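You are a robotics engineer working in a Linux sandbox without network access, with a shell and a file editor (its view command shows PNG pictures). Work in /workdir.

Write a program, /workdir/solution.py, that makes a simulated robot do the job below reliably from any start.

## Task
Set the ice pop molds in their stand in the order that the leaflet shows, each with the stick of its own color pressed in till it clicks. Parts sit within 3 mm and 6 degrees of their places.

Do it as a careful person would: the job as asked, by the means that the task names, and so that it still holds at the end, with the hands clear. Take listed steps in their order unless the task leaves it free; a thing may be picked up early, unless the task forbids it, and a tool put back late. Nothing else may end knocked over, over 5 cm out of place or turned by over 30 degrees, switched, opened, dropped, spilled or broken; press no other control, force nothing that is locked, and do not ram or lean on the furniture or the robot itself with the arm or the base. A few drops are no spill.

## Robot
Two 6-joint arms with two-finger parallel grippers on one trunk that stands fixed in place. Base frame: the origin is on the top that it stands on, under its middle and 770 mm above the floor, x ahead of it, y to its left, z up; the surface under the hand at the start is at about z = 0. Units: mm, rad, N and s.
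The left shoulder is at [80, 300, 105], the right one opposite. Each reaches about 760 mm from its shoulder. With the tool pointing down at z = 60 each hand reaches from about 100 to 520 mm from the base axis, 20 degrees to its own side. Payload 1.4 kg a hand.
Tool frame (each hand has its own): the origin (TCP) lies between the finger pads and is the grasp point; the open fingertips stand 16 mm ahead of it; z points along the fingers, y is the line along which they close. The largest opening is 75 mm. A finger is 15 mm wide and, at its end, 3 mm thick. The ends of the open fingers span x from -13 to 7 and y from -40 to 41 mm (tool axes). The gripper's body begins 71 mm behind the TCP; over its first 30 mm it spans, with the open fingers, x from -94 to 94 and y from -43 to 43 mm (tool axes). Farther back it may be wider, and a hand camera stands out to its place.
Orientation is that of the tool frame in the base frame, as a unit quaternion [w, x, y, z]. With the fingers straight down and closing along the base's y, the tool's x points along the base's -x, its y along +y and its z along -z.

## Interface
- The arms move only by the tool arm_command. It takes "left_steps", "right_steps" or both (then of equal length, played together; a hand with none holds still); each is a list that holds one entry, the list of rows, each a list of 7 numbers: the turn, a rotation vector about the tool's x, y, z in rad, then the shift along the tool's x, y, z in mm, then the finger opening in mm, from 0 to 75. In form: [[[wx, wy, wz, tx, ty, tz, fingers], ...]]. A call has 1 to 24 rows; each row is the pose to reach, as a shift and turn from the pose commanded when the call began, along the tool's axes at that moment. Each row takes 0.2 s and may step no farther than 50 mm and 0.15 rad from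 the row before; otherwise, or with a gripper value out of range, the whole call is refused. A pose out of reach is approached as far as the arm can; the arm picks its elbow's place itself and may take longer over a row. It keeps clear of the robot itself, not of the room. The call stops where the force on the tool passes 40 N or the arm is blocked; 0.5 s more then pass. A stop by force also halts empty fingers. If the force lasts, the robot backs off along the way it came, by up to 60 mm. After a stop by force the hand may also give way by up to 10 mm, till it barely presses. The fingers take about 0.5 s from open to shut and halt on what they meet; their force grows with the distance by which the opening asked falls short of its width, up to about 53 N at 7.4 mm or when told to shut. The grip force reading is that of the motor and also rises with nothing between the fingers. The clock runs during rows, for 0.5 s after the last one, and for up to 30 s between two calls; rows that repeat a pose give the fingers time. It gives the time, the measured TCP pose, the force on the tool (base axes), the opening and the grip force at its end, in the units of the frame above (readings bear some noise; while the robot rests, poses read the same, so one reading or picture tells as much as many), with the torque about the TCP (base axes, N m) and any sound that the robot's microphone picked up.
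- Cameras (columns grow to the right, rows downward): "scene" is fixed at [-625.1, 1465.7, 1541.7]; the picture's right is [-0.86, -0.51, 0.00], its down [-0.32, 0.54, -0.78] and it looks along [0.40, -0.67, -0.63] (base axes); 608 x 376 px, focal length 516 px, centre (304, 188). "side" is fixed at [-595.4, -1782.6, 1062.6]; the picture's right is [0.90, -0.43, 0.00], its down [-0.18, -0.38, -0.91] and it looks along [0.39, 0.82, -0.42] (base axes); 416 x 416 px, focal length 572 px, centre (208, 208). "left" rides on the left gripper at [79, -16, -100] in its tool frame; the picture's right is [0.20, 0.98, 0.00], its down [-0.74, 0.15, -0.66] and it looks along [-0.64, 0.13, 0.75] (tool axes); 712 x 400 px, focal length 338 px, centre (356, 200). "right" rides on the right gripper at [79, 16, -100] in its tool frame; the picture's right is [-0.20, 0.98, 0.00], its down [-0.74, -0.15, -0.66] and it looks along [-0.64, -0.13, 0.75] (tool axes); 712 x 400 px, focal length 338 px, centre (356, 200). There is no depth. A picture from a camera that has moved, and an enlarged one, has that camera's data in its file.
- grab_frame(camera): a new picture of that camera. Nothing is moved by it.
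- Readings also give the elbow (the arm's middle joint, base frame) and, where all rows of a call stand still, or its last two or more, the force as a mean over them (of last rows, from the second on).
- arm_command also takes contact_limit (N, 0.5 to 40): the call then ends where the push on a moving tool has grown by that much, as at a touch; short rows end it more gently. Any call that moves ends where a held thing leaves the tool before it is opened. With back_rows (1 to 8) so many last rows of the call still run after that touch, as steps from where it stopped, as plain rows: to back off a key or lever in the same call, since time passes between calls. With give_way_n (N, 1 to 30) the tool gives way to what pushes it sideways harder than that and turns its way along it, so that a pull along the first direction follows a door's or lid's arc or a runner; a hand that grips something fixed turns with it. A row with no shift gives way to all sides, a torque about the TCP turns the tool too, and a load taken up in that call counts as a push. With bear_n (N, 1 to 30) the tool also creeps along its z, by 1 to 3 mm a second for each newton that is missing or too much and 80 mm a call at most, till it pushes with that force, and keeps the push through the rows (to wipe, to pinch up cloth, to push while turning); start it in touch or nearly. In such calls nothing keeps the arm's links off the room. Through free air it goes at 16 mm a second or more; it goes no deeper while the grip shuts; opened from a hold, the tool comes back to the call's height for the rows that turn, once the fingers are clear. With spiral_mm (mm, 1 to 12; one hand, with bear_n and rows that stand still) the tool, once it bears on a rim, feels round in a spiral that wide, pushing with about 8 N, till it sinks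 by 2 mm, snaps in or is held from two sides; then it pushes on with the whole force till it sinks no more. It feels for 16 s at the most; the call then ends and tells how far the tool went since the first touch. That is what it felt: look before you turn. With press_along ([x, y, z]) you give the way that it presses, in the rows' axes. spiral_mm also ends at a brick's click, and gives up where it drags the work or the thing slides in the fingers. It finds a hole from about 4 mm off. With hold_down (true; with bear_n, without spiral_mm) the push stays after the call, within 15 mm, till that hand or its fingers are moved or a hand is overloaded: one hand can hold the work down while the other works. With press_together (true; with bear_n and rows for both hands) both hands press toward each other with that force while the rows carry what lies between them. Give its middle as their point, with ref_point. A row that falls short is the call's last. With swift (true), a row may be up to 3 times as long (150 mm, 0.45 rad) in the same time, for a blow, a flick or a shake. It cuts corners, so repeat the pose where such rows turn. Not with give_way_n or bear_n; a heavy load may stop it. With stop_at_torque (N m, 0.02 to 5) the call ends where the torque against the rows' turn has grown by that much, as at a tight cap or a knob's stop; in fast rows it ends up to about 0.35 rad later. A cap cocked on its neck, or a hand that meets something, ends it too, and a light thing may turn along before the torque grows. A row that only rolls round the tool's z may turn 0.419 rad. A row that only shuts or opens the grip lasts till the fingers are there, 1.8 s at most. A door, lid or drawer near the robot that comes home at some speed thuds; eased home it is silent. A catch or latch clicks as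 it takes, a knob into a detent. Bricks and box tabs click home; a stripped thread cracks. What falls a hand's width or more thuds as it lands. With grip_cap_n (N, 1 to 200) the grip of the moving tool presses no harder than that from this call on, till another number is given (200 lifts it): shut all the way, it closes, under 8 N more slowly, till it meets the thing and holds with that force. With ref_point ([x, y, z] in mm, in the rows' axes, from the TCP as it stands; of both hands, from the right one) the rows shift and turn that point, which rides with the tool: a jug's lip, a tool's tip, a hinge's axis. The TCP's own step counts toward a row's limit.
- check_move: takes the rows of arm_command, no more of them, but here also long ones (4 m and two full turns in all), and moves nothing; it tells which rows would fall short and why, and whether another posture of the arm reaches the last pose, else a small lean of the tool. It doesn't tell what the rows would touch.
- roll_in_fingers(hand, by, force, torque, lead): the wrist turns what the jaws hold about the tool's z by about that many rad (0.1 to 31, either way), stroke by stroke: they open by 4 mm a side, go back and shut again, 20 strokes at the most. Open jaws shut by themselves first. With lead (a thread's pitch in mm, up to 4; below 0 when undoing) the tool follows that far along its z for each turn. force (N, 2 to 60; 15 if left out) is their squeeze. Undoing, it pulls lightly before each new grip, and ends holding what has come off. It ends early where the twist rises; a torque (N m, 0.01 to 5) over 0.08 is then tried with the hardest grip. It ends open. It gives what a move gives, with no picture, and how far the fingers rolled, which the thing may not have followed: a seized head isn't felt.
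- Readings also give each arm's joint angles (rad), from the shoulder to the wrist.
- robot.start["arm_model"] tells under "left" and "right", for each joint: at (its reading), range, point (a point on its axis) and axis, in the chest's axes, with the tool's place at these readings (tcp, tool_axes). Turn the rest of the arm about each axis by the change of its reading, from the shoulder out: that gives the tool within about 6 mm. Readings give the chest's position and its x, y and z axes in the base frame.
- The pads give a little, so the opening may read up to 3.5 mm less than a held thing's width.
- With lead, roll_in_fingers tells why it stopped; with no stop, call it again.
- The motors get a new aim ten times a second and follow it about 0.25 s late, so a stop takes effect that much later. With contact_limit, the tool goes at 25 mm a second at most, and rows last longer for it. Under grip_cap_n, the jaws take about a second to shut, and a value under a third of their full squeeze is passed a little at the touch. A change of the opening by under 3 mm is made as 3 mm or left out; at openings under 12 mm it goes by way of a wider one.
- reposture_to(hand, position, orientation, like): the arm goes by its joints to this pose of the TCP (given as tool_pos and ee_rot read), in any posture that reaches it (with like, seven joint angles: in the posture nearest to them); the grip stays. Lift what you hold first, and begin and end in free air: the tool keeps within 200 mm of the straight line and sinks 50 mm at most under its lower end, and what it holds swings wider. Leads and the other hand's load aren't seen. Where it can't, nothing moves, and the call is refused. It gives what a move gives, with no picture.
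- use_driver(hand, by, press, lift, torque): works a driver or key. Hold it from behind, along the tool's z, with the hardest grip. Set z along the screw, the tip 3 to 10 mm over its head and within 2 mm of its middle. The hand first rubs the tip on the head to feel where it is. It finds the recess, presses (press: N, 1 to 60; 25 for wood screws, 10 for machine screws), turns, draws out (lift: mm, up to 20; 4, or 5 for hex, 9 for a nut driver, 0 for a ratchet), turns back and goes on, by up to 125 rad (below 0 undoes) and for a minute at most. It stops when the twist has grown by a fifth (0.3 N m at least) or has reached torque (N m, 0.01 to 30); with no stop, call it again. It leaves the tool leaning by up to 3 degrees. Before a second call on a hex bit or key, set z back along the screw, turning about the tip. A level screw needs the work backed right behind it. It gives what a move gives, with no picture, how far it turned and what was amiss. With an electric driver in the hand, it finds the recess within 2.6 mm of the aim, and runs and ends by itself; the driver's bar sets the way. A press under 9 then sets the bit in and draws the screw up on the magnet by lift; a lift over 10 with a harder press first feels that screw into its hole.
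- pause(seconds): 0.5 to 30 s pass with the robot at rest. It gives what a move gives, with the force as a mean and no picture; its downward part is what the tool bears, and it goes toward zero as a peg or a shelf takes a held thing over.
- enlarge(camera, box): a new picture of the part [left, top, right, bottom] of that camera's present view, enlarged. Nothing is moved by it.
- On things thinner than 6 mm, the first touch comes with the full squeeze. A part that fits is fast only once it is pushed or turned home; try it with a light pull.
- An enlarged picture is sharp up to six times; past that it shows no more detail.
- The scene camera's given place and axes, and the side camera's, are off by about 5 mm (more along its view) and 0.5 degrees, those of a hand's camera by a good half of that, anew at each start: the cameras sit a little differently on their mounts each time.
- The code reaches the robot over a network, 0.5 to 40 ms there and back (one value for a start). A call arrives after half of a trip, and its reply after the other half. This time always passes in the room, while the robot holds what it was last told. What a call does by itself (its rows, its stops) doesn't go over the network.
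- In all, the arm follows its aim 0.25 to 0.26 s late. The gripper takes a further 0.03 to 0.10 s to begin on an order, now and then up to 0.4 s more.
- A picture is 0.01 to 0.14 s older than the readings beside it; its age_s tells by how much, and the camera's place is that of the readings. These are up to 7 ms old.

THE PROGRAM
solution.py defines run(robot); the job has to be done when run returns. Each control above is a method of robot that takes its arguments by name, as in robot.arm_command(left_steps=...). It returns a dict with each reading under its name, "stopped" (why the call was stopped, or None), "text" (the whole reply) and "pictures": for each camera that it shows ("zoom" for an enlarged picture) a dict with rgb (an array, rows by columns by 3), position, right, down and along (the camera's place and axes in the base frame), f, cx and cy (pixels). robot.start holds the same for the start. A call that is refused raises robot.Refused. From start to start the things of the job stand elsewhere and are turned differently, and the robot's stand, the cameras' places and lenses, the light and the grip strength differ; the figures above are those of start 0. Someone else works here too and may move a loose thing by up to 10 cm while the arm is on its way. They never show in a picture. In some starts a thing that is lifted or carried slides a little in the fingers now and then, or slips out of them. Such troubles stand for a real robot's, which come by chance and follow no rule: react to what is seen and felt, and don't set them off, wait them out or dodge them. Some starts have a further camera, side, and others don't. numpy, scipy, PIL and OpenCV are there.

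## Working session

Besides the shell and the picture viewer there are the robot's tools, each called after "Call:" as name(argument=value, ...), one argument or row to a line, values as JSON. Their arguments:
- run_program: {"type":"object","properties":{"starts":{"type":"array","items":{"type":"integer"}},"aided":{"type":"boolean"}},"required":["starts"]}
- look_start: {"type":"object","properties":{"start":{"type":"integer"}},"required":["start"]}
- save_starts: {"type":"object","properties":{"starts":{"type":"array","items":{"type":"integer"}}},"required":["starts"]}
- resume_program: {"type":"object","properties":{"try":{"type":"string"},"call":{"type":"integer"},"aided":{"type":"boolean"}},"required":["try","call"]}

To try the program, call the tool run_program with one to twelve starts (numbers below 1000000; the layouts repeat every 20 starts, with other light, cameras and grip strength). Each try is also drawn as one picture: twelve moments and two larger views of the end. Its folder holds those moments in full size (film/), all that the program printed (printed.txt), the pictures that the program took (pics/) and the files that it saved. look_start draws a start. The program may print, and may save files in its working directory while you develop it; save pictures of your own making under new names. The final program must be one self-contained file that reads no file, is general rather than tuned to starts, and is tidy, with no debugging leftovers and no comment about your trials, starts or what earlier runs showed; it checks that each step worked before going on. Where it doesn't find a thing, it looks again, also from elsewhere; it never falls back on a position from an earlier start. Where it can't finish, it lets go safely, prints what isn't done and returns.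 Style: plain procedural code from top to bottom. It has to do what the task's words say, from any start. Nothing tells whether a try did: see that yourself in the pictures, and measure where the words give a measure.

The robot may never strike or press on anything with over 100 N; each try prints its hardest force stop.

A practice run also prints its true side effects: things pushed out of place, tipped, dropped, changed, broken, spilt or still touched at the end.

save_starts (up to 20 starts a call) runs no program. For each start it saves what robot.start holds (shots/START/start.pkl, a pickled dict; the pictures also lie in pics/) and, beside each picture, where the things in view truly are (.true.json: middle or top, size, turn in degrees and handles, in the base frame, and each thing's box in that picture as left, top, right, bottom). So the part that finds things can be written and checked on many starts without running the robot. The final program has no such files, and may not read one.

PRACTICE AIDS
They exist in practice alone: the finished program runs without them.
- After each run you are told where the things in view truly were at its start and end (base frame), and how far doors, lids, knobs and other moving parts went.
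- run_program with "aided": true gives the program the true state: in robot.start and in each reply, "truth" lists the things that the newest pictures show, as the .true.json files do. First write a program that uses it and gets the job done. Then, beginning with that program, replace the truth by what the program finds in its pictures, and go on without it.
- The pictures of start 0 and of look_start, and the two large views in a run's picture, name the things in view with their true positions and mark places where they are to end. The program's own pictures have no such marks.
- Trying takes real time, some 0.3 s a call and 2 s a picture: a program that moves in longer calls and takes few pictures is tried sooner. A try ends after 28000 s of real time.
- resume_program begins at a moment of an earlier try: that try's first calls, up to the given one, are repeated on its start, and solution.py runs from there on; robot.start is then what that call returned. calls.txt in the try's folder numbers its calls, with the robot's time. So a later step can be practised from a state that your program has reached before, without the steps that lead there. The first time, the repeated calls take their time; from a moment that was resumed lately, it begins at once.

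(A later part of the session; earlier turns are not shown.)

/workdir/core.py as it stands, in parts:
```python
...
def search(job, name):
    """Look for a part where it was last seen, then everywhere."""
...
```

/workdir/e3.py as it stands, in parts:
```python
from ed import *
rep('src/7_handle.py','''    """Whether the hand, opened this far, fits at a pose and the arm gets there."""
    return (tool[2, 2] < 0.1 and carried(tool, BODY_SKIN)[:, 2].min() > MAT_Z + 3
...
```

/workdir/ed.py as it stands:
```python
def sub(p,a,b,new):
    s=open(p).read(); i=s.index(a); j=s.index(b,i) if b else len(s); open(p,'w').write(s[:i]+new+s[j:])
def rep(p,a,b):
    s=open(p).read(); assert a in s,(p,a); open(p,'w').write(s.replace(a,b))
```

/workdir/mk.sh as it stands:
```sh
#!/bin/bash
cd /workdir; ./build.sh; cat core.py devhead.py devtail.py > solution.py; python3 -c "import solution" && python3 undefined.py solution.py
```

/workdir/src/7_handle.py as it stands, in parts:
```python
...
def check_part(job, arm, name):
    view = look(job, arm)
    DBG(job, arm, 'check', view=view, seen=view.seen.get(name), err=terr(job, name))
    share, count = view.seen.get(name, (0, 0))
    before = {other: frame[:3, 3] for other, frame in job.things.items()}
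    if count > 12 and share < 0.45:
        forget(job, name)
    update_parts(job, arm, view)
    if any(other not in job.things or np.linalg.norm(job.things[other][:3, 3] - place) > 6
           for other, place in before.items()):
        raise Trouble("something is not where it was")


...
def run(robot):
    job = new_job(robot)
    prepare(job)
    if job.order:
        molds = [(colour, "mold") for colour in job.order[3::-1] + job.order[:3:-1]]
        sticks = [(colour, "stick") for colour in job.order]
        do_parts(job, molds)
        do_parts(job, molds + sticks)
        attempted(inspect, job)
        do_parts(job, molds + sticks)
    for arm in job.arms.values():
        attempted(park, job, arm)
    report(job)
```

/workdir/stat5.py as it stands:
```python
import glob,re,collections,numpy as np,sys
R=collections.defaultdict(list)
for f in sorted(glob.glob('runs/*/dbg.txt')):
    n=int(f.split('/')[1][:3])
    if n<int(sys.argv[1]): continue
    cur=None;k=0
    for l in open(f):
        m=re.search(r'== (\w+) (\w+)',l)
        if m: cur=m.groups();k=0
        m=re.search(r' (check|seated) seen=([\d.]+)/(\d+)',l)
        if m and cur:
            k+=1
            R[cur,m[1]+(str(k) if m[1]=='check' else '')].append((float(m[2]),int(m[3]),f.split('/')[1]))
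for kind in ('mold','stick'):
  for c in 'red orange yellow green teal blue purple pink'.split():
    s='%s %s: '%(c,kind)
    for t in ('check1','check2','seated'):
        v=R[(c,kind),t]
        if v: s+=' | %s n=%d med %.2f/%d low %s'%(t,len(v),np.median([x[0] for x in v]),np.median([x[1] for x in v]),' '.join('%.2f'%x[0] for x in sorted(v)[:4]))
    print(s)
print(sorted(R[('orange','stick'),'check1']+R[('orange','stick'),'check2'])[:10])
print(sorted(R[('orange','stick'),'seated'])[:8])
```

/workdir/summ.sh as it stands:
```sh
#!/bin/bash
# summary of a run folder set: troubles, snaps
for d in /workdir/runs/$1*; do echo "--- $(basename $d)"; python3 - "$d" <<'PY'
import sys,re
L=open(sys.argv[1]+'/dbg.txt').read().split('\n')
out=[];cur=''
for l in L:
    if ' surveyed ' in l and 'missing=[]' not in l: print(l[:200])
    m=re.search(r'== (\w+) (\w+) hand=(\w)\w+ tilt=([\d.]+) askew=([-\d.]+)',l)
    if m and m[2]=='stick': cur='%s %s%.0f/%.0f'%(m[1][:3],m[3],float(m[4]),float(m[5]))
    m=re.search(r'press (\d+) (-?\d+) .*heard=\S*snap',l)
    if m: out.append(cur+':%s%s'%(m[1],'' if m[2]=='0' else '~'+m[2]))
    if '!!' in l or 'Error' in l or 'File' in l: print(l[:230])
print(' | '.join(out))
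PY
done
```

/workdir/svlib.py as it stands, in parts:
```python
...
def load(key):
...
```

Call:
run_program(
  starts=[70,75,73],
  aided=true,
)

```text
start 70: the program ran to its end; ended at 599 s after 501 calls; force stops 0; side effects: none; picture: runs/042_start70/film.png
truly, at the start (base frame, mm): red ice pop mold middle [315.0, 230.0, 53.0], turned -90.0 degrees; orange ice pop mold middle [237.0, 380.0, 53.0], turned -90.0 degrees; yellow ice pop mold middle [393.0, 305.0, 53.0], turned -90.0 degrees; green ice pop mold middle [237.0, 230.0, 53.0], turned -90.0 degrees; teal ice pop mold middle [315.0, 380.0, 53.0], turned -90.0 degrees; blue ice pop mold middle [393.0, 230.0, 53.0], turned -90.0 degrees; purple ice pop mold middle [237.0, 305.0, 53.0], turned -90.0 degrees; pink ice pop mold middle [393.0, 380.0, 53.0], turned -90.0 degrees; red ice pop stick middle [237.0, -360.0, 66.0], turned -90.0 degrees; orange ice pop stick middle [392.0, -285.0, 66.0], turned -90.0 degrees; yellow ice pop stick middle [316.0, -210.0, 66.0], turned -90.0 degrees; green ice pop stick middle [392.0, -360.0, 66.0], turned -90.0 degrees; teal ice pop stick middle [236.0, -210.0, 66.0], turned -90.0 degrees; blue ice pop stick middle [316.0, -360.0, 66.0], turned -90.0 degrees; purple ice pop stick middle [392.0, -210.0, 66.0], turned -90.0 degrees; pink ice pop stick middle [237.0, -285.0, 66.0], turned -90.0 degrees
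truly, at the end (base frame, mm): red ice pop mold middle [354.0, 108.0, 61.0], turned -90.0 degrees; orange ice pop mold middle [355.0, 43.0, 61.0], turned -90.0 degrees; yellow ice pop mold middle [355.0, -23.0, 61.0], turned -90.0 degrees; green ice pop mold middle [354.0, -90.0, 61.0], turned -90.0 degrees; teal ice pop mold middle [294.0, 108.0, 61.0], turned -90.0 degrees; blue ice pop mold middle [294.0, 42.0, 61.0], turned -90.0 degrees; purple ice pop mold middle [294.0, -23.0, 61.0], turned -91.0 degrees; pink ice pop mold middle [295.0, -89.0, 61.0], turned -90.0 degrees; red ice pop stick middle [354.0, 108.0, 97.0], turned -89.0 degrees; orange ice pop stick middle [355.0, 43.0, 97.0], turned -89.0 degrees; yellow ice pop stick middle [355.0, -23.0, 97.0], turned -89.0 degrees; green ice pop stick middle [354.0, -90.0, 97.0], turned -90.0 degrees; teal ice pop stick middle [294.0, 108.0, 96.0], turned -89.0 degrees; blue ice pop stick middle [294.0, 42.0, 96.0], turned -90.0 degrees; purple ice pop stick middle [294.0, -23.0, 96.0], turned -90.0 degrees; pink ice pop stick middle [296.0, -89.0, 96.0], turned -91.0 degrees
All molds stand in the leaflet's order, and every stick has clicked.

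start 75: the program ran to its end; ended at 531 s after 448 calls; force stops 0; side effects: none; picture: runs/042_start75/film.png
truly, at the start (base frame, mm): red ice pop mold middle [315.0, 230.0, 53.0], turned -90.0 degrees; orange ice pop mold middle [237.0, 380.0, 53.0], turned -90.0 degrees; yellow ice pop mold middle [393.0, 305.0, 53.0], turned -90.0 degrees; green ice pop mold middle [237.0, 230.0, 53.0], turned -90.0 degrees; teal ice pop mold middle [315.0, 380.0, 53.0], turned -90.0 degrees; blue ice pop mold middle [393.0, 230.0, 53.0], turned -90.0 degrees; purple ice pop mold middle [237.0, 305.0, 53.0], turned -90.0 degrees; pink ice pop mold middle [393.0, 380.0, 53.0], turned -90.0 degrees; red ice pop stick middle [237.0, -360.0, 66.0], turned -90.0 degrees; orange ice pop stick middle [392.0, -285.0, 66.0], turned -90.0 degrees; yellow ice pop stick middle [316.0, -210.0, 66.0], turned -90.0 degrees; green ice pop stick middle [392.0, -360.0, 66.0], turned -90.0 degrees; teal ice pop stick middle [236.0, -210.0, 66.0], turned -90.0 degrees; blue ice pop stick middle [316.0, -360.0, 66.0], turned -90.0 degrees; purple ice pop stick middle [392.0, -210.0, 66.0], turned -90.0 degrees; pink ice pop stick middle [237.0, -285.0, 66.0], turned -90.0 degrees
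truly, at the end (base frame, mm): red ice pop mold middle [355.0, 109.0, 61.0], turned -91.0 degrees; orange ice pop mold middle [356.0, 42.0, 61.0], turned -90.0 degrees; yellow ice pop mold middle [356.0, -23.0, 61.0], turned -90.0 degrees; green ice pop mold middle [356.0, -88.0, 61.0], turned -90.0 degrees; teal ice pop mold middle [295.0, 109.0, 61.0], turned -90.0 degrees; blue ice pop mold middle [296.0, 44.0, 61.0], turned -90.0 degrees; purple ice pop mold middle [296.0, -22.0, 61.0], turned -90.0 degrees; pink ice pop mold middle [296.0, -89.0, 61.0], turned -91.0 degrees; red ice pop stick middle [355.0, 109.0, 96.0], turned -88.0 degrees; orange ice pop stick middle [356.0, 42.0, 96.0], turned -89.0 degrees; yellow ice pop stick middle [356.0, -23.0, 96.0], turned -90.0 degrees; green ice pop stick middle [356.0, -89.0, 96.0], turned -90.0 degrees; teal ice pop stick middle [295.0, 109.0, 96.0], turned -91.0 degrees; blue ice pop stick middle [296.0, 44.0, 96.0], turned -91.0 degrees; purple ice pop stick middle [296.0, -23.0, 97.0], turned -90.0 degrees; pink ice pop stick middle [296.0, -88.0, 97.0], turned -90.0 degrees
All molds stand in the leaflet's order, and every stick has clicked.

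start 73: the program ran to its end; ended at 565 s after 476 calls; force stops 0; side effects: none; picture: runs/042_start73/film.png
truly, at the start (base frame, mm): red ice pop mold middle [315.0, 230.0, 53.0], turned -90.0 degrees; orange ice pop mold middle [237.0, 380.0, 53.0], turned -90.0 degrees; yellow ice pop mold middle [393.0, 305.0, 53.0], turned -90.0 degrees; green ice pop mold middle [237.0, 230.0, 53.0], turned -90.0 degrees; teal ice pop mold middle [315.0, 380.0, 53.0], turned -90.0 degrees; blue ice pop mold middle [393.0, 230.0, 53.0], turned -90.0 degrees; purple ice pop mold middle [237.0, 305.0, 53.0], turned -90.0 degrees; pink ice pop mold middle [393.0, 380.0, 53.0], turned -90.0 degrees; red ice pop stick middle [237.0, -360.0, 66.0], turned -90.0 degrees; orange ice pop stick middle [392.0, -284.0, 66.0], turned -90.0 degrees; yellow ice pop stick middle [316.0, -210.0, 66.0], turned -90.0 degrees; green ice pop stick middle [392.0, -360.0, 66.0], turned -90.0 degrees; teal ice pop stick middle [236.0, -210.0, 66.0], turned -90.0 degrees; blue ice pop stick middle [316.0, -360.0, 66.0], turned -90.0 degrees; purple ice pop stick middle [392.0, -210.0, 66.0], turned -90.0 degrees; pink ice pop stick middle [237.0, -285.0, 66.0], turned -90.0 degrees
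truly, at the end (base frame, mm): red ice pop mold middle [354.0, 109.0, 61.0], turned -90.0 degrees; orange ice pop mold middle [354.0, 42.0, 61.0], turned -90.0 degrees; yellow ice pop mold middle [353.0, -24.0, 61.0], turned -90.0 degrees; green ice pop mold middle [354.0, -90.0, 61.0], turned -89.0 degrees; teal ice pop mold middle [294.0, 108.0, 61.0], turned -91.0 degrees; blue ice pop mold middle [294.0, 42.0, 61.0], turned -92.0 degrees; purple ice pop mold middle [293.0, -24.0, 61.0], turned -90.0 degrees; pink ice pop mold middle [294.0, -89.0, 61.0], turned -90.0 degrees; red ice pop stick middle [354.0, 109.0, 96.0], turned -90.0 degrees; orange ice pop stick middle [354.0, 42.0, 96.0], turned -89.0 degrees; yellow ice pop stick middle [353.0, -24.0, 97.0], turned -89.0 degrees; green ice pop stick middle [354.0, -90.0, 97.0], turned -88.0 degrees; teal ice pop stick middle [294.0, 107.0, 97.0], turned -90.0 degrees; blue ice pop stick middle [294.0, 42.0, 97.0], turned -91.0 degrees; purple ice pop stick middle [293.0, -24.0, 97.0], turned -89.0 degrees; pink ice pop stick middle [293.0, -90.0, 97.0], turned -87.0 degrees
All molds stand in the leaflet's order, and every stick has clicked.
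```

```bash
cd /workdir && ./summ.sh 042; python3 stat5.py 42 | head -16 | cut -c1-200 | grep "orange\|yellow\|pink"; grep "close\|search\|free\|rival\|surveyed" runs/042*/dbg.txt | cut -c1-200 | head -20; python3 - <<'E'
import pickle,glob,re,numpy as np
for f in sorted(glob.glob('/workdir/runs/04[02]*/dbg.txt')):
    F=[np.linalg.norm(eval(m)) for m in re.findall(r'F=(\[.*?\])',open(f).read())]
    print(f.split('/')[-2],np.sort(F)[::-1][:5].round(0))
E
```

```text
--- 042_start70
red r32/15:22~2 | ora r22/15:16 | yel r20/0:22~2 | tea r30/15:22 | blu r28/0:22 | pur r20/0:22 | pin r20/0:22
--- 042_start73
red r32/15:22 | ora r28/0:22 | yel r20/0:28 | gre r20/0:22~1 | tea r28/15:10 | blu r20/15:22~-1 | pur r20/0:22~2 | pin r20/0:22~4
--- 042_start75
red r35/15:22~2 | ora r32/0:16 | yel r25/0:16 | gre r20/0:22 | blu r25/15:16 | pur r25/0:16 | pin r20/0:16
orange mold:  | check1 n=3 med 0.85/83 low 0.83 0.85 0.89 | check2 n=3 med 0.92/136 low 0.89 0.92 0.92 | seated n=3 med 0.87/47 low 0.83 0.87 0.91
yellow mold:  | check1 n=3 med 0.84/82 low 0.83 0.84 0.90 | check2 n=3 med 0.94/137 low 0.94 0.94 0.95 | seated n=3 med 0.85/46 low 0.78 0.85 0.89
pink mold:  | check1 n=3 med 1.00/82 low 0.99 1.00 1.00 | check2 n=3 med 0.95/116 low 0.94 0.95 0.95 | seated n=3 med 0.87/46 low 0.73 0.87 0.89
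orange stick:  | check1 n=3 med 0.69/81 low 0.63 0.69 0.70 | check2 n=3 med 0.81/97 low 0.81 0.81 0.84 | seated n=3 med 0.73/56 low 0.71 0.73 0.74
yellow stick:  | check1 n=3 med 0.62/80 low 0.54 0.62 0.66 | check2 n=3 med 0.74/92 low 0.73 0.74 0.80 | seated n=3 med 0.75/56 low 0.67 0.75 0.82
pink stick:  | check1 n=3 med 0.88/78 low 0.74 0.88 0.91 | check2 n=3 med 0.88/90 low 0.86 0.88 0.90 | seated n=3 med 0.91/55 low 0.78 0.91 0.98
runs/042_start70/dbg.txt:27 t40 surveyed missing=[] readings=5 kinds=1
runs/042_start73/dbg.txt:27 t40 surveyed missing=[] readings=4 kinds=1
runs/042_start75/dbg.txt:27 t40 surveyed missing=[] readings=8 kinds=1
040_start10 [25. 24. 22. 22. 21.]
040_start14 [27. 24. 23. 22. 22.]
040_start17 [25. 24. 23. 23. 23.]
040_start8 [23. 23. 22. 22. 22.]
042_start70 [29. 27. 25. 24. 23.]
042_start73 [25. 24. 22. 22. 22.]
042_start75 [22. 21. 21. 20. 19.]
```

```bash
cd /workdir && export OMP_NUM_THREADS=1 OPENBLAS_NUM_THREADS=1 && python3 - <<'E'
c=[l.split() for l in open('runs/041_start73/calls.txt')]
s='';t0=0
for x in c:
    if len(x)<4: continue
    t=float(x[1])
    if t>215: s+={'grab_frame':'G ','check_move':'\n' if not s.endswith('\n') else ''}.get(x[3],'%.1f '%(t-t0))
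    t0=t
print(s)
E
N=6 python3 rep.py 042_start70 'check seen=0\.[56]' 2>&1 | tail -3
```

```text
3.4 G 1.6 0.7 1.0 1.5 1.0 1.3 G 3.9 
2.0 G 1.6 G 1.0 0.9 1.2 5.3 G 1.6 0.8 1.0 1.6 0.9 2.4 0.9 2.4 1.3 2.4 1.3 2.3 1.4 1.1 1.4 G 
3.9 G 1.5 G 0.9 0.7 0.8 1.1 1.1 4.3 G 1.6 0.8 0.7 1.0 1.5 1.0 2.3 1.0 2.3 1.4 2.3 1.4 0.7 0.7 0.8 0.7 0.8 0.9 0.9 2.4 1.3 2.4 1.4 1.0 1.3 G 
2.9 G 1.8 G 0.9 0.8 0.9 1.4 2.8 G 1.6 0.8 0.7 0.7 0.8 0.7 1.2 1.5 0.8 0.7 1.0 0.9 2.4 0.9 2.3 1.0 2.3 0.8 0.7 0.8 0.7 0.8 1.3 0.9 1.4 G 
3.5 G 1.5 G 0.9 1.0 1.1 3.4 G 1.6 0.7 0.8 0.9 1.6 0.9 2.4 0.9 2.4 0.9 0.7 0.8 0.7 0.8 0.7 0.9 1.0 2.1 1.0 1.3 G 
2.2 G 1.5 G 1.1 1.3 3.7 G 1.6 1.0 0.7 0.8 0.7 0.8 0.9 1.8 2.4 1.1 2.4 0.9 2.4 1.3 2.4 0.7 0.8 0.7 0.7 0.8 1.3 1.0 1.3 G 
4.4 G 1.5 G 0.9 1.0 1.1 4.4 G 1.7 0.7 0.9 1.6 0.9 1.0 2.3 1.0 2.3 1.4 2.3 0.8 0.7 0.7 0.8 1.3 1.4 1.3 G 
3.1 G 1.5 G 0.9 1.0 1.3 3.4 G 1.6 0.7 1.0 1.5 0.8 0.7 0.8 0.7 0.7 1.0 0.9 2.4 0.9 2.4 0.9 2.3 0.8 0.7 1.4 0.9 1.4 G 
2.8 G 1.6 G 0.9 1.0 1.1 2.8 G 1.5 0.9 0.9 1.6 0.7 1.0 0.9 2.4 0.9 2.4 0.9 2.4 0.7 0.8 0.7 0.7 0.9 0.7 1.4 0.9 1.1 G 2.9 2.8 G 3.0 2.9 G 3.0 
All molds stand in the leaflet's order, and every stick has clicked.
```

View /workdir/v/a.png

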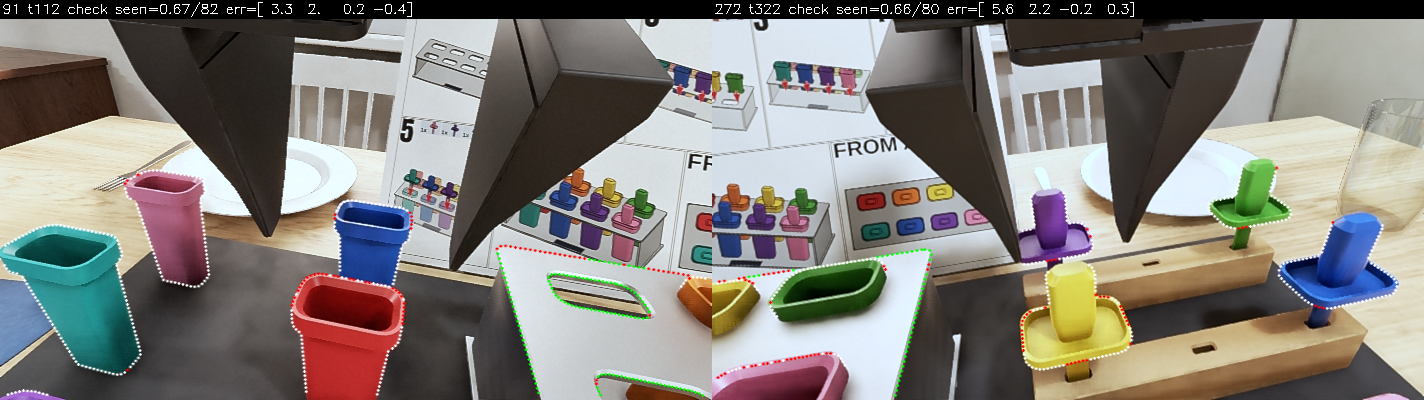

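```bash
cd /workdir && python3 - <<'E'
from ed import *
rep('src/7_handle.py','if count > 12 and share < 0.45:','if count > 12 and share < 0.35:')
c=[l.split() for l in open('runs/041_start73/calls.txt') if len(l.split())>3]
d=[round(float(b[1])-float(a[1]),1) for a,b in zip(c,c[1:])]
for i in range(len(d)-3):
    if d[i:i+4]==[0.9,1.8,2.4,1.1]: print(c[i+2])
E
cat > solution.py <<'E'
def run(robot):
    print(robot.start["text"][:700])
E
```

```text
['343', '405.1', 's', 'arm_command']
```

Call:
resume_program(
  try="runs/041_start73",
  call=343,
)

```text
start 73: the program ran to its end; ended at 405 s after 0 calls; force stops 1, the hardest at 40 N; side effects: pop stick teal is still touched; picture: runs/043_start73/film.png
truly, at the start (base frame, mm): red ice pop mold middle [315.0, 230.0, 53.0], turned -90.0 degrees; orange ice pop mold middle [237.0, 380.0, 53.0], turned -90.0 degrees; yellow ice pop mold middle [393.0, 305.0, 53.0], turned -90.0 degrees; green ice pop mold middle [237.0, 230.0, 53.0], turned -90.0 degrees; teal ice pop mold middle [315.0, 380.0, 53.0], turned -90.0 degrees; blue ice pop mold middle [393.0, 230.0, 53.0], turned -90.0 degrees; purple ice pop mold middle [237.0, 305.0, 53.0], turned -90.0 degrees; pink ice pop mold middle [393.0, 380.0, 53.0], turned -90.0 degrees; red ice pop stick middle [237.0, -360.0, 66.0], turned -90.0 degrees; orange ice pop stick middle [392.0, -284.0, 66.0], turned -90.0 degrees; yellow ice pop stick middle [316.0, -210.0, 66.0], turned -90.0 degrees; green ice pop stick middle [392.0, -360.0, 66.0], turned -90.0 degrees; teal ice pop stick middle [236.0, -210.0, 66.0], turned -90.0 degrees; blue ice pop stick middle [316.0, -360.0, 66.0], turned -90.0 degrees; purple ice pop stick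 middle [392.0, -210.0, 66.0], turned -90.0 degrees; pink ice pop stick middle [237.0, -285.0, 66.0], turned -90.0 degrees
truly, at the end (base frame, mm): red ice pop mold middle [354.0, 109.0, 61.0], turned -90.0 degrees; orange ice pop mold middle [355.0, 42.0, 61.0], turned -90.0 degrees; yellow ice pop mold middle [354.0, -24.0, 61.0], turned -90.0 degrees; green ice pop mold middle [355.0, -88.0, 61.0], turned -90.0 degrees; teal ice pop mold middle [295.0, 109.0, 61.0], turned -90.0 degrees; blue ice pop mold middle [296.0, 43.0, 61.0], turned -90.0 degrees; purple ice pop mold middle [294.0, -24.0, 61.0], turned -90.0 degrees; pink ice pop mold middle [295.0, -90.0, 61.0], turned -90.0 degrees; red ice pop stick middle [354.0, 108.0, 97.0], turned -90.0 degrees; orange ice pop stick middle [355.0, 41.0, 97.0], turned -89.0 degrees; yellow ice pop stick middle [354.0, -25.0, 97.0], turned -91.0 degrees; green ice pop stick middle [355.0, -89.0, 97.0], turned -91.0 degrees; teal ice pop stick middle [292.0, 110.0, 103.0], turned -90.0 degrees; blue ice pop stick middle [316.0, -360.0, 66.0], turned -90.0 degrees; purple ice pop stick middle [392.0, -210.0, 66.0], turned -90.0 degrees; pink ice pop stick middle [237.0, -285.0, 66.0], turned -90.0 degrees
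time: 405.1
left_tool_pos: [301.0, 327.3, 201.0]
left_ee_rot: [0.191, 0.024, 0.981, 0.018]
left_force: [0.4, 0.3, 0.3]
left_moment: [-0.03, -0.01, -0.02]
left_gripper_width: 57.5
left_finger_force: 0.0
left_joint angles: [-0.093, -0.255, 0.0, 1.745, 1.267, 1.564, -0.138]
left_elbow: [14.0, 296.1, 360.0]
right_tool_pos: [277.6, 128.9, 160.6]
right_ee_rot: [0.272, -0.098, 0.953, 0.085]
right_force: [0.8, 4.2, 1.9]
right_moment: [0.0, 0.05, 0.03]
right_gripper_width: 21.4
right_finger_force: 58.7
right_joint angles: [1.168, 0.546, 0.0, 1.026, 1.127, 1.958, 0.873]
right_elbow: [122.1, -155.2, 331.2]
right joints allow a turn about the tool's z of: [1.047, -2.967]
chest position: [-0.1, 0.1, 104.
```

```bash
cd /workdir && python3 - <<'E'
from ed import *
rep('src/7_handle.py','''        molds = [(colour, "mold") for colour in job.order[3::-1] + job.order[:3:-1]]
''','''        molds = [(colour, "mold") for colour in job.order]
''')
E
./mk.sh
```

```text
(no output)
```

Call:
run_program(
  starts=[16,43,53,63],
  aided=true,
)

```text
start 16: the program ran to its end; ended at 621 s after 530 calls; force stops 0; side effects: none; picture: runs/044_start16/film.png
truly, at the start (base frame, mm): red ice pop mold middle [315.0, 230.0, 53.0], turned -90.0 degrees; orange ice pop mold middle [237.0, 380.0, 53.0], turned -90.0 degrees; yellow ice pop mold middle [393.0, 305.0, 53.0], turned -90.0 degrees; green ice pop mold middle [237.0, 230.0, 53.0], turned -90.0 degrees; teal ice pop mold middle [315.0, 380.0, 53.0], turned -90.0 degrees; blue ice pop mold middle [393.0, 230.0, 53.0], turned -90.0 degrees; purple ice pop mold middle [237.0, 305.0, 53.0], turned -90.0 degrees; pink ice pop mold middle [393.0, 380.0, 53.0], turned -90.0 degrees; red ice pop stick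 middle [237.0, -360.0, 66.0], turned -90.0 degrees; orange ice pop stick middle [392.0, -285.0, 66.0], turned -90.0 degrees; yellow ice pop stick middle [316.0, -210.0, 66.0], turned -90.0 degrees; green ice pop stick middle [392.0, -360.0, 66.0], turned -90.0 degrees; teal ice pop stick middle [236.0, -210.0, 66.0], turned -90.0 degrees; blue ice pop stick middle [316.0, -360.0, 66.0], turned -90.0 degrees; purple ice pop stick middle [392.0, -210.0, 66.0], turned -90.0 degrees; pink ice pop stick middle [237.0, -285.0, 66.0], turned -90.0 degrees
truly, at the end (base frame, mm): red ice pop mold middle [356.0, 108.0, 61.0], turned -90.0 degrees; orange ice pop mold middle [355.0, 42.0, 61.0], turned -90.0 degrees; yellow ice pop mold middle [356.0, -23.0, 61.0], turned -90.0 degrees; green ice pop mold middle [356.0, -89.0, 61.0], turned -91.0 degrees; teal ice pop mold middle [295.0, 108.0, 61.0], turned -90.0 degrees; blue ice pop mold middle [295.0, 42.0, 61.0], turned -91.0 degrees; purple ice pop mold middle [296.0, -23.0, 61.0], turned -89.0 degrees; pink ice pop mold middle [295.0, -89.0, 61.0], turned -90.0 degrees; red ice pop stick middle [356.0, 109.0, 97.0], turned -90.0 degrees; orange ice pop stick middle [355.0, 42.0, 96.0], turned -89.0 degrees; yellow ice pop stick middle [356.0, -24.0, 96.0], turned -90.0 degrees; green ice pop stick middle [356.0, -89.0, 96.0], turned -91.0 degrees; teal ice pop stick middle [295.0, 109.0, 96.0], turned -90.0 degrees; blue ice pop stick middle [295.0, 43.0, 97.0], turned -91.0 degrees; purple ice pop stick middle [296.0, -24.0, 96.0], turned -90.0 degrees; pink ice pop stick middle [295.0, -89.0, 96.0], turned -90.0 degrees
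All molds stand in the leaflet's order, and every stick has clicked.

start 43: the program ran to its end; ended at 575 s after 485 calls; force stops 0; side effects: none; picture: runs/044_start43/film.png
truly, at the start (base frame, mm): red ice pop mold middle [315.0, 230.0, 53.0], turned -90.0 degrees; orange ice pop mold middle [237.0, 380.0, 53.0], turned -90.0 degrees; yellow ice pop mold middle [393.0, 305.0, 53.0], turned -90.0 degrees; green ice pop mold middle [237.0, 230.0, 53.0], turned -90.0 degrees; teal ice pop mold middle [315.0, 380.0, 53.0], turned -90.0 degrees; blue ice pop mold middle [393.0, 230.0, 53.0], turned -90.0 degrees; purple ice pop mold middle [237.0, 305.0, 53.0], turned -90.0 degrees; pink ice pop mold middle [393.0, 380.0, 53.0], turned -90.0 degrees; red ice pop stick middle [237.0, -360.0, 66.0], turned -90.0 degrees; orange ice pop stick middle [394.0, -285.0, 66.0], turned -90.0 degrees; yellow ice pop stick middle [316.0, -210.0, 66.0], turned -90.0 degrees; green ice pop stick middle [392.0, -360.0, 66.0], turned -90.0 degrees; teal ice pop stick middle [236.0, -210.0, 66.0], turned -90.0 degrees; blue ice pop stick middle [316.0, -360.0, 66.0], turned -90.0 degrees; purple ice pop stick middle [392.0, -210.0, 66.0], turned -90.0 degrees; pink ice pop stick middle [237.0, -285.0, 66.0], turned -90.0 degrees
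truly, at the end (base frame, mm): red ice pop mold middle [356.0, 108.0, 61.0], turned -90.0 degrees; orange ice pop mold middle [356.0, 42.0, 61.0], turned -90.0 degrees; yellow ice pop mold middle [356.0, -23.0, 61.0], turned -90.0 degrees; green ice pop mold middle [356.0, -89.0, 61.0], turned -90.0 degrees; teal ice pop mold middle [295.0, 109.0, 61.0], turned -90.0 degrees; blue ice pop mold middle [296.0, 43.0, 61.0], turned -90.0 degrees; purple ice pop mold middle [296.0, -23.0, 61.0], turned -90.0 degrees; pink ice pop mold middle [295.0, -89.0, 61.0], turned -90.0 degrees; red ice pop stick middle [356.0, 109.0, 96.0], turned -89.0 degrees; orange ice pop stick middle [356.0, 43.0, 97.0], turned -90.0 degrees; yellow ice pop stick middle [356.0, -23.0, 96.0], turned -91.0 degrees; green ice pop stick middle [356.0, -90.0, 96.0], turned -90.0 degrees; teal ice pop stick middle [295.0, 109.0, 96.0], turned -91.0 degrees; blue ice pop stick middle [296.0, 43.0, 96.0], turned -91.0 degrees; purple ice pop stick middle [296.0, -24.0, 96.0], turned -91.0 degrees; pink ice pop stick middle [295.0, -88.0, 97.0], turned -88.0 degrees
All molds stand in the leaflet's order, and every stick has clicked.

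start 53: the program ran to its end; ended at 569 s after 489 calls; force stops 1, the hardest at 40 N; side effects: none; picture: runs/044_start53/film.png
truly, at the start (base frame, mm): red ice pop mold middle [315.0, 230.0, 53.0], turned -90.0 degrees; orange ice pop mold middle [237.0, 380.0, 53.0], turned -90.0 degrees; yellow ice pop mold middle [393.0, 305.0, 53.0], turned -90.0 degrees; green ice pop mold middle [237.0, 230.0, 53.0], turned -90.0 degrees; teal ice pop mold middle [315.0, 380.0, 53.0], turned -90.0 degrees; blue ice pop mold middle [393.0, 230.0, 53.0], turned -90.0 degrees; purple ice pop mold middle [237.0, 305.0, 53.0], turned -90.0 degrees; pink ice pop mold middle [393.0, 380.0, 53.0], turned -90.0 degrees; red ice pop stick middle [237.0, -360.0, 66.0], turned -90.0 degrees; orange ice pop stick middle [393.0, -285.0, 66.0], turned -90.0 degrees; yellow ice pop stick middle [316.0, -210.0, 66.0], turned -90.0 degrees; green ice pop stick middle [392.0, -360.0, 66.0], turned -90.0 degrees; teal ice pop stick middle [236.0, -210.0, 66.0], turned -90.0 degrees; blue ice pop stick middle [316.0, -360.0, 66.0], turned -90.0 degrees; purple ice pop stick middle [392.0, -210.0, 66.0], turned -90.0 degrees; pink ice pop stick middle [237.0, -285.0, 66.0], turned -90.0 degrees
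truly, at the end (base frame, mm): red ice pop mold middle [354.0, 108.0, 61.0], turned -90.0 degrees; orange ice pop mold middle [354.0, 43.0, 61.0], turned -90.0 degrees; yellow ice pop mold middle [355.0, -24.0, 61.0], turned -90.0 degrees; green ice pop mold middle [355.0, -89.0, 61.0], turned -90.0 degrees; teal ice pop mold middle [295.0, 108.0, 61.0], turned -90.0 degrees; blue ice pop mold middle [294.0, 42.0, 61.0], turned -90.0 degrees; purple ice pop mold middle [295.0, -23.0, 61.0], turned -90.0 degrees; pink ice pop mold middle [296.0, -89.0, 61.0], turned -90.0 degrees; red ice pop stick middle [354.0, 107.0, 97.0], turned -90.0 degrees; orange ice pop stick middle [354.0, 42.0, 96.0], turned -89.0 degrees; yellow ice pop stick middle [355.0, -24.0, 96.0], turned -89.0 degrees; green ice pop stick middle [355.0, -89.0, 96.0], turned -91.0 degrees; teal ice pop stick middle [295.0, 108.0, 96.0], turned -90.0 degrees; blue ice pop stick middle [294.0, 42.0, 97.0], turned -89.0 degrees; purple ice pop stick middle [295.0, -24.0, 97.0], turned -89.0 degrees; pink ice pop stick middle [296.0, -90.0, 96.0], turned -91.0 degrees
All molds stand in the leaflet's order, and every stick has clicked.

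start 63: the program ran to its end; ended at 573 s after 469 calls; force stops 0; side effects: none; picture: runs/044_start63/film.png
truly, at the start (base frame, mm): red ice pop mold middle [315.0, 230.0, 53.0], turned -90.0 degrees; orange ice pop mold middle [237.0, 380.0, 53.0], turned -90.0 degrees; yellow ice pop mold middle [393.0, 305.0, 53.0], turned -90.0 degrees; green ice pop mold middle [237.0, 230.0, 53.0], turned -90.0 degrees; teal ice pop mold middle [315.0, 380.0, 53.0], turned -90.0 degrees; blue ice pop mold middle [393.0, 230.0, 53.0], turned -90.0 degrees; purple ice pop mold middle [237.0, 305.0, 53.0], turned -90.0 degrees; pink ice pop mold middle [393.0, 380.0, 53.0], turned -90.0 degrees; red ice pop stick middle [237.0, -360.0, 66.0], turned -90.0 degrees; orange ice pop stick middle [393.0, -284.0, 66.0], turned -90.0 degrees; yellow ice pop stick middle [316.0, -210.0, 66.0], turned -90.0 degrees; green ice pop stick middle [392.0, -360.0, 66.0], turned -90.0 degrees; teal ice pop stick middle [236.0, -210.0, 66.0], turned -90.0 degrees; blue ice pop stick middle [316.0, -360.0, 66.0], turned -90.0 degrees; purple ice pop stick middle [392.0, -210.0, 66.0], turned -90.0 degrees; pink ice pop stick middle [237.0, -285.0, 66.0], turned -90.0 degrees
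truly, at the end (base frame, mm): red ice pop mold middle [356.0, 108.0, 61.0], turned -90.0 degrees; orange ice pop mold middle [355.0, 42.0, 61.0], turned -90.0 degrees; yellow ice pop mold middle [355.0, -24.0, 61.0], turned -90.0 degrees; green ice pop mold middle [356.0, -90.0, 61.0], turned -90.0 degrees; teal ice pop mold middle [296.0, 108.0, 61.0], turned -90.0 degrees; blue ice pop mold middle [296.0, 42.0, 61.0], turned -90.0 degrees; purple ice pop mold middle [295.0, -23.0, 61.0], turned -90.0 degrees; pink ice pop mold middle [296.0, -90.0, 61.0], turned -90.0 degrees; red ice pop stick middle [356.0, 108.0, 97.0], turned -91.0 degrees; orange ice pop stick middle [355.0, 43.0, 96.0], turned -90.0 degrees; yellow ice pop stick middle [355.0, -23.0, 96.0], turned -90.0 degrees; green ice pop stick middle [356.0, -89.0, 96.0], turned -90.0 degrees; teal ice pop stick middle [296.0, 109.0, 96.0], turned -92.0 degrees; blue ice pop stick middle [296.0, 43.0, 97.0], turned -86.0 degrees; purple ice pop stick middle [295.0, -22.0, 97.0], turned -88.0 degrees; pink ice pop stick middle [296.0, -89.0, 96.0], turned -91.0 degrees
All molds stand in the leaflet's order, and every stick has clicked.
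```

```bash
cd /workdir && ./summ.sh 044; cat > stat6.py <<'E'
import glob,re,collections,numpy as np,sys
for pat in sys.argv[1:]:
    R=collections.defaultdict(list)
    for f in sorted(glob.glob('runs/%s*/dbg.txt'%pat)):
        cur=None
        for l in open(f):
            m=re.search(r'== (\w+) (\w+) hand=(\w+) tilt=([\d.]+)',l)
            if m: cur=m.groups()[:2]; R[cur,'tilt'].append(float(m[4])); n=0
            m=re.search(r'entered h=([-\d.]+)',l)
            if m: R[cur,'h'].append(float(m[1]))
            m=re.search(r'seated seen=([\d.]+)',l)
            if m: R[cur,'seated'].append(float(m[1]))
            m=re.search(r'check seen=([\d.]+)',l)
            if m: R[cur,'check'].append(float(m[1]))
            m=re.search(r'support=([\d.]+)',l)
            if m and 'inhand' in l: R[cur,'sup'].append(float(m[1]))
    print(pat)
    for c in 'red orange yellow green teal blue purple pink'.split():
        k=(c,'mold'); print('%7s'%c,'tilt',max(R[k,'tilt']),'entries',len(R[k,'h']),'/',len(R[k,'tilt']),'worst h %.0f'%max(R[k,'h']),'check %.2f seated %.2f sup %.2f'%tuple(min(R[k,t]) for t in ('check','seated','sup')))
E
python3 stat6.py '04[02]' 044; python3 - <<'E'
import pickle
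s,log=pickle.load(open('/workdir/runs/044_start53/log.pkl','rb'))
print([(i+1,r['stopped'][:90]) for i,(n,k,r) in enumerate(log) if isinstance(r,dict) and r.get('stopped')])
E
grep -n "blue stick" -A32 runs/044_start63/dbg.txt | grep "press\|centre\|seated" | cut -c1-170
```

```text
--- 044_start16
56 t71 !! seat_part (('orange', 'mold'),): Trouble('it slipped out of the fingers') stop=stopped in row 4 (left hand): the held thing left the tool; the comman truth=([237.0, 380.0, 53.0], -89.0, 0, [9.0, 97.0])
ora r32/0:22 | yel r25/0:22 | gre r20/0:16 | tea r32/15:16 | blu r25/15:22 | pur r25/0:16 | pin r20/0:16
--- 044_start43
red r38/15:22 | ora r30/15:16 | yel r30/0:22 | gre r25/0:16 | tea r35/15:16 | blu r30/15:22 | pur r30/0:22 | pin r25/0:22~4
--- 044_start53
83 t98 !! seat_part (('yellow', 'mold'),): Trouble('it slipped out of the fingers') stop=stopped in row 3 (left hand): the held thing left the tool; the comman truth=([394.0, 305.0, 53.0], -89.0, 0, [9.0, 97.0])
red r32/15:22~-1 | ora r28/0:22 | yel r20/0:16 | gre r20/0:22 | tea r28/15:16 | blu r20/15:22~2 | pur r20/0:16 | pin r20/0:16
--- 044_start63
red r38/15:16 | ora r30/15:22 | yel r30/0:22 | gre r25/0:22 | tea r35/15:22 | blu r30/15:22~6 | pur r30/0:22~2 | pin r25/0:22
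04[02]
    red tilt 20.0 entries 7 / 8 worst h -12 check 0.63 seated 0.74 sup 0.77
 orange tilt 20.0 entries 7 / 7 worst h -14 check 0.75 seated 0.53 sup 0.81
 yellow tilt 20.0 entries 7 / 7 worst h -10 check 0.83 seated 0.69 sup 0.82
  green tilt 25.0 entries 7 / 7 worst h -12 check 0.79 seated 0.78 sup 0.78
   teal tilt 20.0 entries 7 / 7 worst h -14 check 0.91 seated 0.96 sup 0.75
   blue tilt 20.0 entries 7 / 7 worst h -13 check 0.86 seated 0.80 sup 0.82
 purple tilt 20.0 entries 7 / 7 worst h -11 check 0.78 seated 0.91 sup 0.80
   pink tilt 20.0 entries 7 / 7 worst h -12 check 0.89 seated 0.70 sup 0.76
044
    red tilt 20.0 entries 4 / 4 worst h -13 check 0.61 seated 0.98 sup 0.88
 orange tilt 20.0 entries 4 / 5 worst h -14 check 0.90 seated 0.77 sup 0.90
 yellow tilt 20.0 entries 4 / 5 worst h -14 check 0.86 seated 0.91 sup 0.89
  green tilt 25.0 entries 4 / 4 worst h -12 check 0.73 seated 1.00 sup 0.81
   teal tilt 20.0 entries 4 / 4 worst h -13 check 0.94 seated 1.00 sup 0.74
   blue tilt 20.0 entries 4 / 4 worst h -14 check 0.90 seated 0.98 sup 0.82
 purple tilt 20.0 entries 4 / 4 worst h -12 check 0.94 seated 1.00 sup 0.83
   pink tilt 20.0 entries 4 / 4 worst h -14 check 0.95 seated 0.87 sup 0.83
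[(83, 'stopped in row 3 (left hand): the held thing left the tool; the commanded pose is now the '), (414, 'stopped in row 9 (right hand): the force on the tool passed its limit at 40 N (the reading')]
158-376 t456 press 10 0 h0=28.06 h=25.59 F=[-1.8, -0.7, 12.2] heard=None stop=None truth=([295.0, 43.0, 124.0], -90.0, 1, [70.0, 177.0])
159-378 t459 press 16 0 h0=28.24 h=25.31 F=[-1.0, -0.3, 18.8] heard=None stop=None truth=([295.0, 43.0, 124.0], -90.0, 1, [70.0, 177.0])
160-380 t462 press 22 0 h0=26.32 h=14.38 F=[-2.1, -1.1, 19.9] heard=None stop=None truth=([296.0, 44.0, 114.0], -90.0, 0, [61.0, 167.0])
161-382 t466 press 22 0 h0=15.87 h=-1.63 F=[-0.9, -1.8, 17.0] heard=None stop=None truth=([296.0, 43.0, 98.0], -90.0, 0, [44.0, 151.0])
162-384 t470 press 22 0 h0=0.13 h=-2.75 F=[-1.9, -1.2, 20.6] heard=None stop=None truth=([296.0, 43.0, 97.0], -90.0, 1, [44.0, 151.0])
163-385 t471 press 22 2 h=-3.13 F=[-1.7, -0.9, 19.8] heard=None stop=None truth=([296.0, 43.0, 97.0], -89.0, 1, [44.0, 151.0])
164-386 t471 press 22 4 h=-3.87 F=[-0.8, 0.6, 22.0] heard=None stop=None truth=([296.0, 43.0, 97.0], -87.0, 1, [44.0, 151.0])
165-387 t472 press 22 6 h=-3.98 F=[-1.2, -1.1, 21.3] heard=snap stop=None truth=([296.0, 43.0, 97.0], -86.0, 1, [44.0, 151.0])
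166-391 t476 seated seen=0.86/57 err=[ 9.6  1.8 -1.1] TRUE ([296.0, 43.0, 97.0], -86.0, 1, [44.0, 151.0])
174-410 t497 press 10 0 h0=28.19 h=26.37 F=[-0.7, -0.3, 12.7] heard=None stop=None truth=([294.0, -23.0, 124.0], -90.0, 2, [70.0, 178.0])
175-412 t500 press 16 0 h0=26.84 h=26.16 F=[-0.8, -0.5, 19.7] heard=None stop=None truth=([294.0, -23.0, 124.0], -90.0, 2, [70.0, 178.0])
176-414 t504 press 22 0 h0=27.03 h=19.52 F=[-1.4, -1.4, 20.9] heard=None stop=None truth=([294.0, -23.0, 120.0], -90.0, 2, [67.0, 174.0])
177-416 t507 press 22 0 h0=21.37 h=12.31 F=[-1.4, -0.8, 20.7] heard=None stop=None truth=([295.0, -23.0, 113.0], -91.0, 2, [59.0, 167.0])
178-418 t510 press 22 0 h0=13.96 h=2.65 F=[-0.6, -0.2, 21.0] heard=None stop=None truth=([295.0, -22.0, 102.0], -91.0, 1, [49.0, 156.0])
179-420 t513 press 22 0 h0=3.71 h=-2.41 F=[-0.2, 0.3, 20.9] heard=None stop=None truth=([295.0, -22.0, 98.0], -91.0, 1, [44.0, 151.0])
180-422 t517 press 22 0 h0=1.08 h=-3.52 F=[-0.9, 2.8, 22.6] heard=None stop=None truth=([295.0, -22.0, 97.0], -91.0, 1, [44.0, 151.0])
181-423 t517 press 22 2 h=-3.89 F=[-0.9, 1.9, 21.5] heard=snap stop=None truth=([295.0, -23.0, 97.0], -89.0, 1, [43.0, 151.0])
182-427 t520 seated seen=0.93/58 err=[ 9.6  2.  -0.7] TRUE ([295.0, -23.0, 97.0], -88.0, 2, [43.0, 151.0])
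```

```bash
cd /workdir && cat > stat7.py <<'E'
import glob,re,collections,numpy as np,sys,pickle
R=collections.defaultdict(list); M=[]
for f in sorted(glob.glob('runs/*/dbg.txt')):
    if int(f.split('/')[1][:3])<int(sys.argv[1]): continue
    tw={};cur=None
    for l in open(f):
        m=re.search(r'== (\w+) (\w+)',l)
        if m: cur=m[1]
        m=re.search(r'press (\d+) (-?\d+) .*heard=\S*snap.*truth=\(\[.*?\], ([-\d.]+)',l)
        if m: tw[cur]=(int(m[2]),float(m[3])+90)
    if not tw: continue
    s,log=pickle.load(open(f.replace('dbg.txt','log.pkl'),'rb')); T={}
    for n,k,r in log:
        t=r.get('truth') if isinstance(r,dict) else None
        for x in (t.get('things',[]) if isinstance(t,dict) else t or []): T[x['name']]=x
    for c,(t,y) in tw.items():
        R[t].append((y,(T[c+' ice pop stick']['yaw'])%180-90,(T[c+' ice pop mold']['yaw'])%180-90))
for t in sorted(R):
    a=np.array(R[t]); print(t,len(a),'at click',np.percentile(a[:,0],[0,50,100]),'end',np.percentile(a[:,1],[0,50,100]),'mold',np.percentile(a[:,2],[0,50,100]))
a=np.vstack(list(R.values())); print(np.unique(a[:,1],return_counts=True))
E
python3 stat7.py 28; grep -n "40[0-9] t\|41[0-9] t\|42[0-9] t" runs/044_start53/dbg.txt | cut -c1-170
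```

```text
-4 1 at click [-3. -3. -3.] end [-2. -2. -2.] mold [0. 0. 0.]
-2 2 at click [-2. -1.  0.] end [-2. -1.  0.] mold [0. 0. 0.]
-1 3 at click [-3. -1. -1.] end [-3. -1.  0.] mold [-2. -2.  0.]
0 150 at click [-3.  0.  2.] end [-3.  0.  2.] mold [-2.  0.  2.]
1 5 at click [2. 2. 2.] end [2. 2. 2.] mold [1. 1. 2.]
2 21 at click [0. 1. 2.] end [0. 1. 2.] mold [-1.  0.  1.]
4 8 at click [1. 3. 4.] end [1. 3. 4.] mold [0. 0. 1.]
6 2 at click [4. 4. 4.] end [4. 4. 4.] mold [0.  0.5 1. ]
(array([-3., -2., -1.,  0.,  1.,  2.,  3.,  4.]), array([ 3,  3, 43, 79, 38, 18,  4,  4]))
168:400 t464 entered h=-13.93 err=[-7.5 -5.8 -1.9] TRUE ([296.0, 44.0, 145.0], -90.0, 2, [91.0, 199.0])
169:401 t465 lowered h=25.21 err=[-5.9 -5.7 -3.7] TRUE ([293.0, 42.0, 125.0], -90.0, 2, [71.0, 179.0])
170:403 t468 press 10 0 h0=26.61 h=22.16 F=[-0.7, 0.8, 12.0] heard=None stop=None truth=([294.0, 42.0, 123.0], -90.0, 2, [70.0, 177.0])
171:405 t472 press 16 0 h0=24.88 h=-1.62 F=[1.1, 1.1, 11.5] heard=None stop=None truth=([291.0, 35.0, 100.0], -90.0, 3, [46.0, 155.0])
172:406 t472 centre h=0.93 aside=7.67
173:414 t480 press 16 0 h0=5.28 h=-0.04 F=[-0.8, 0.2, -0.2] heard=None stop=stopped in row 9 (right hand): the force on the tool passed its limit at 40 N (the readings ar
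174:415 t483 press 16 0 h0=0 h=-5.14 F=[0.7, 1.1, 15.3] heard=None stop=None truth=([294.0, 41.0, 97.0], -90.0, 1, [44.0, 151.0])
175:417 t486 press 22 0 h0=0 h=-8.49 F=[1.8, 3.1, 23.2] heard=None stop=None truth=([293.0, 41.0, 97.0], -90.0, 2, [44.0, 151.0])
176:418 t487 press 22 2 h=-8.78 F=[2.7, 4.9, 23.9] heard=snap stop=None truth=([294.0, 41.0, 97.0], -89.0, 2, [43.0, 151.0])
177:422 t490 seated seen=0.89/54 err=[-7.4 -5.  -1.5] TRUE ([294.0, 42.0, 97.0], -89.0, 1, [43.0, 151.0])
178:424 t490 == purple stick hand=right tilt=20.00 askew=0.00 width=22.00 height=8 flip=0.00 cost=0.00
179:426 t493 check seen=0.94/78 err=[-10.2  -5.4  -0.2] TRUE ([392.0, -210.0, 66.0], -90.0, 1, [13.0, 119.0])
180:428 t495 check seen=0.91/94 err=[-10.2  -5.5  -0.2] TRUE ([392.0, -210.0, 66.0], -90.0, 1, [13.0, 119.0])
```

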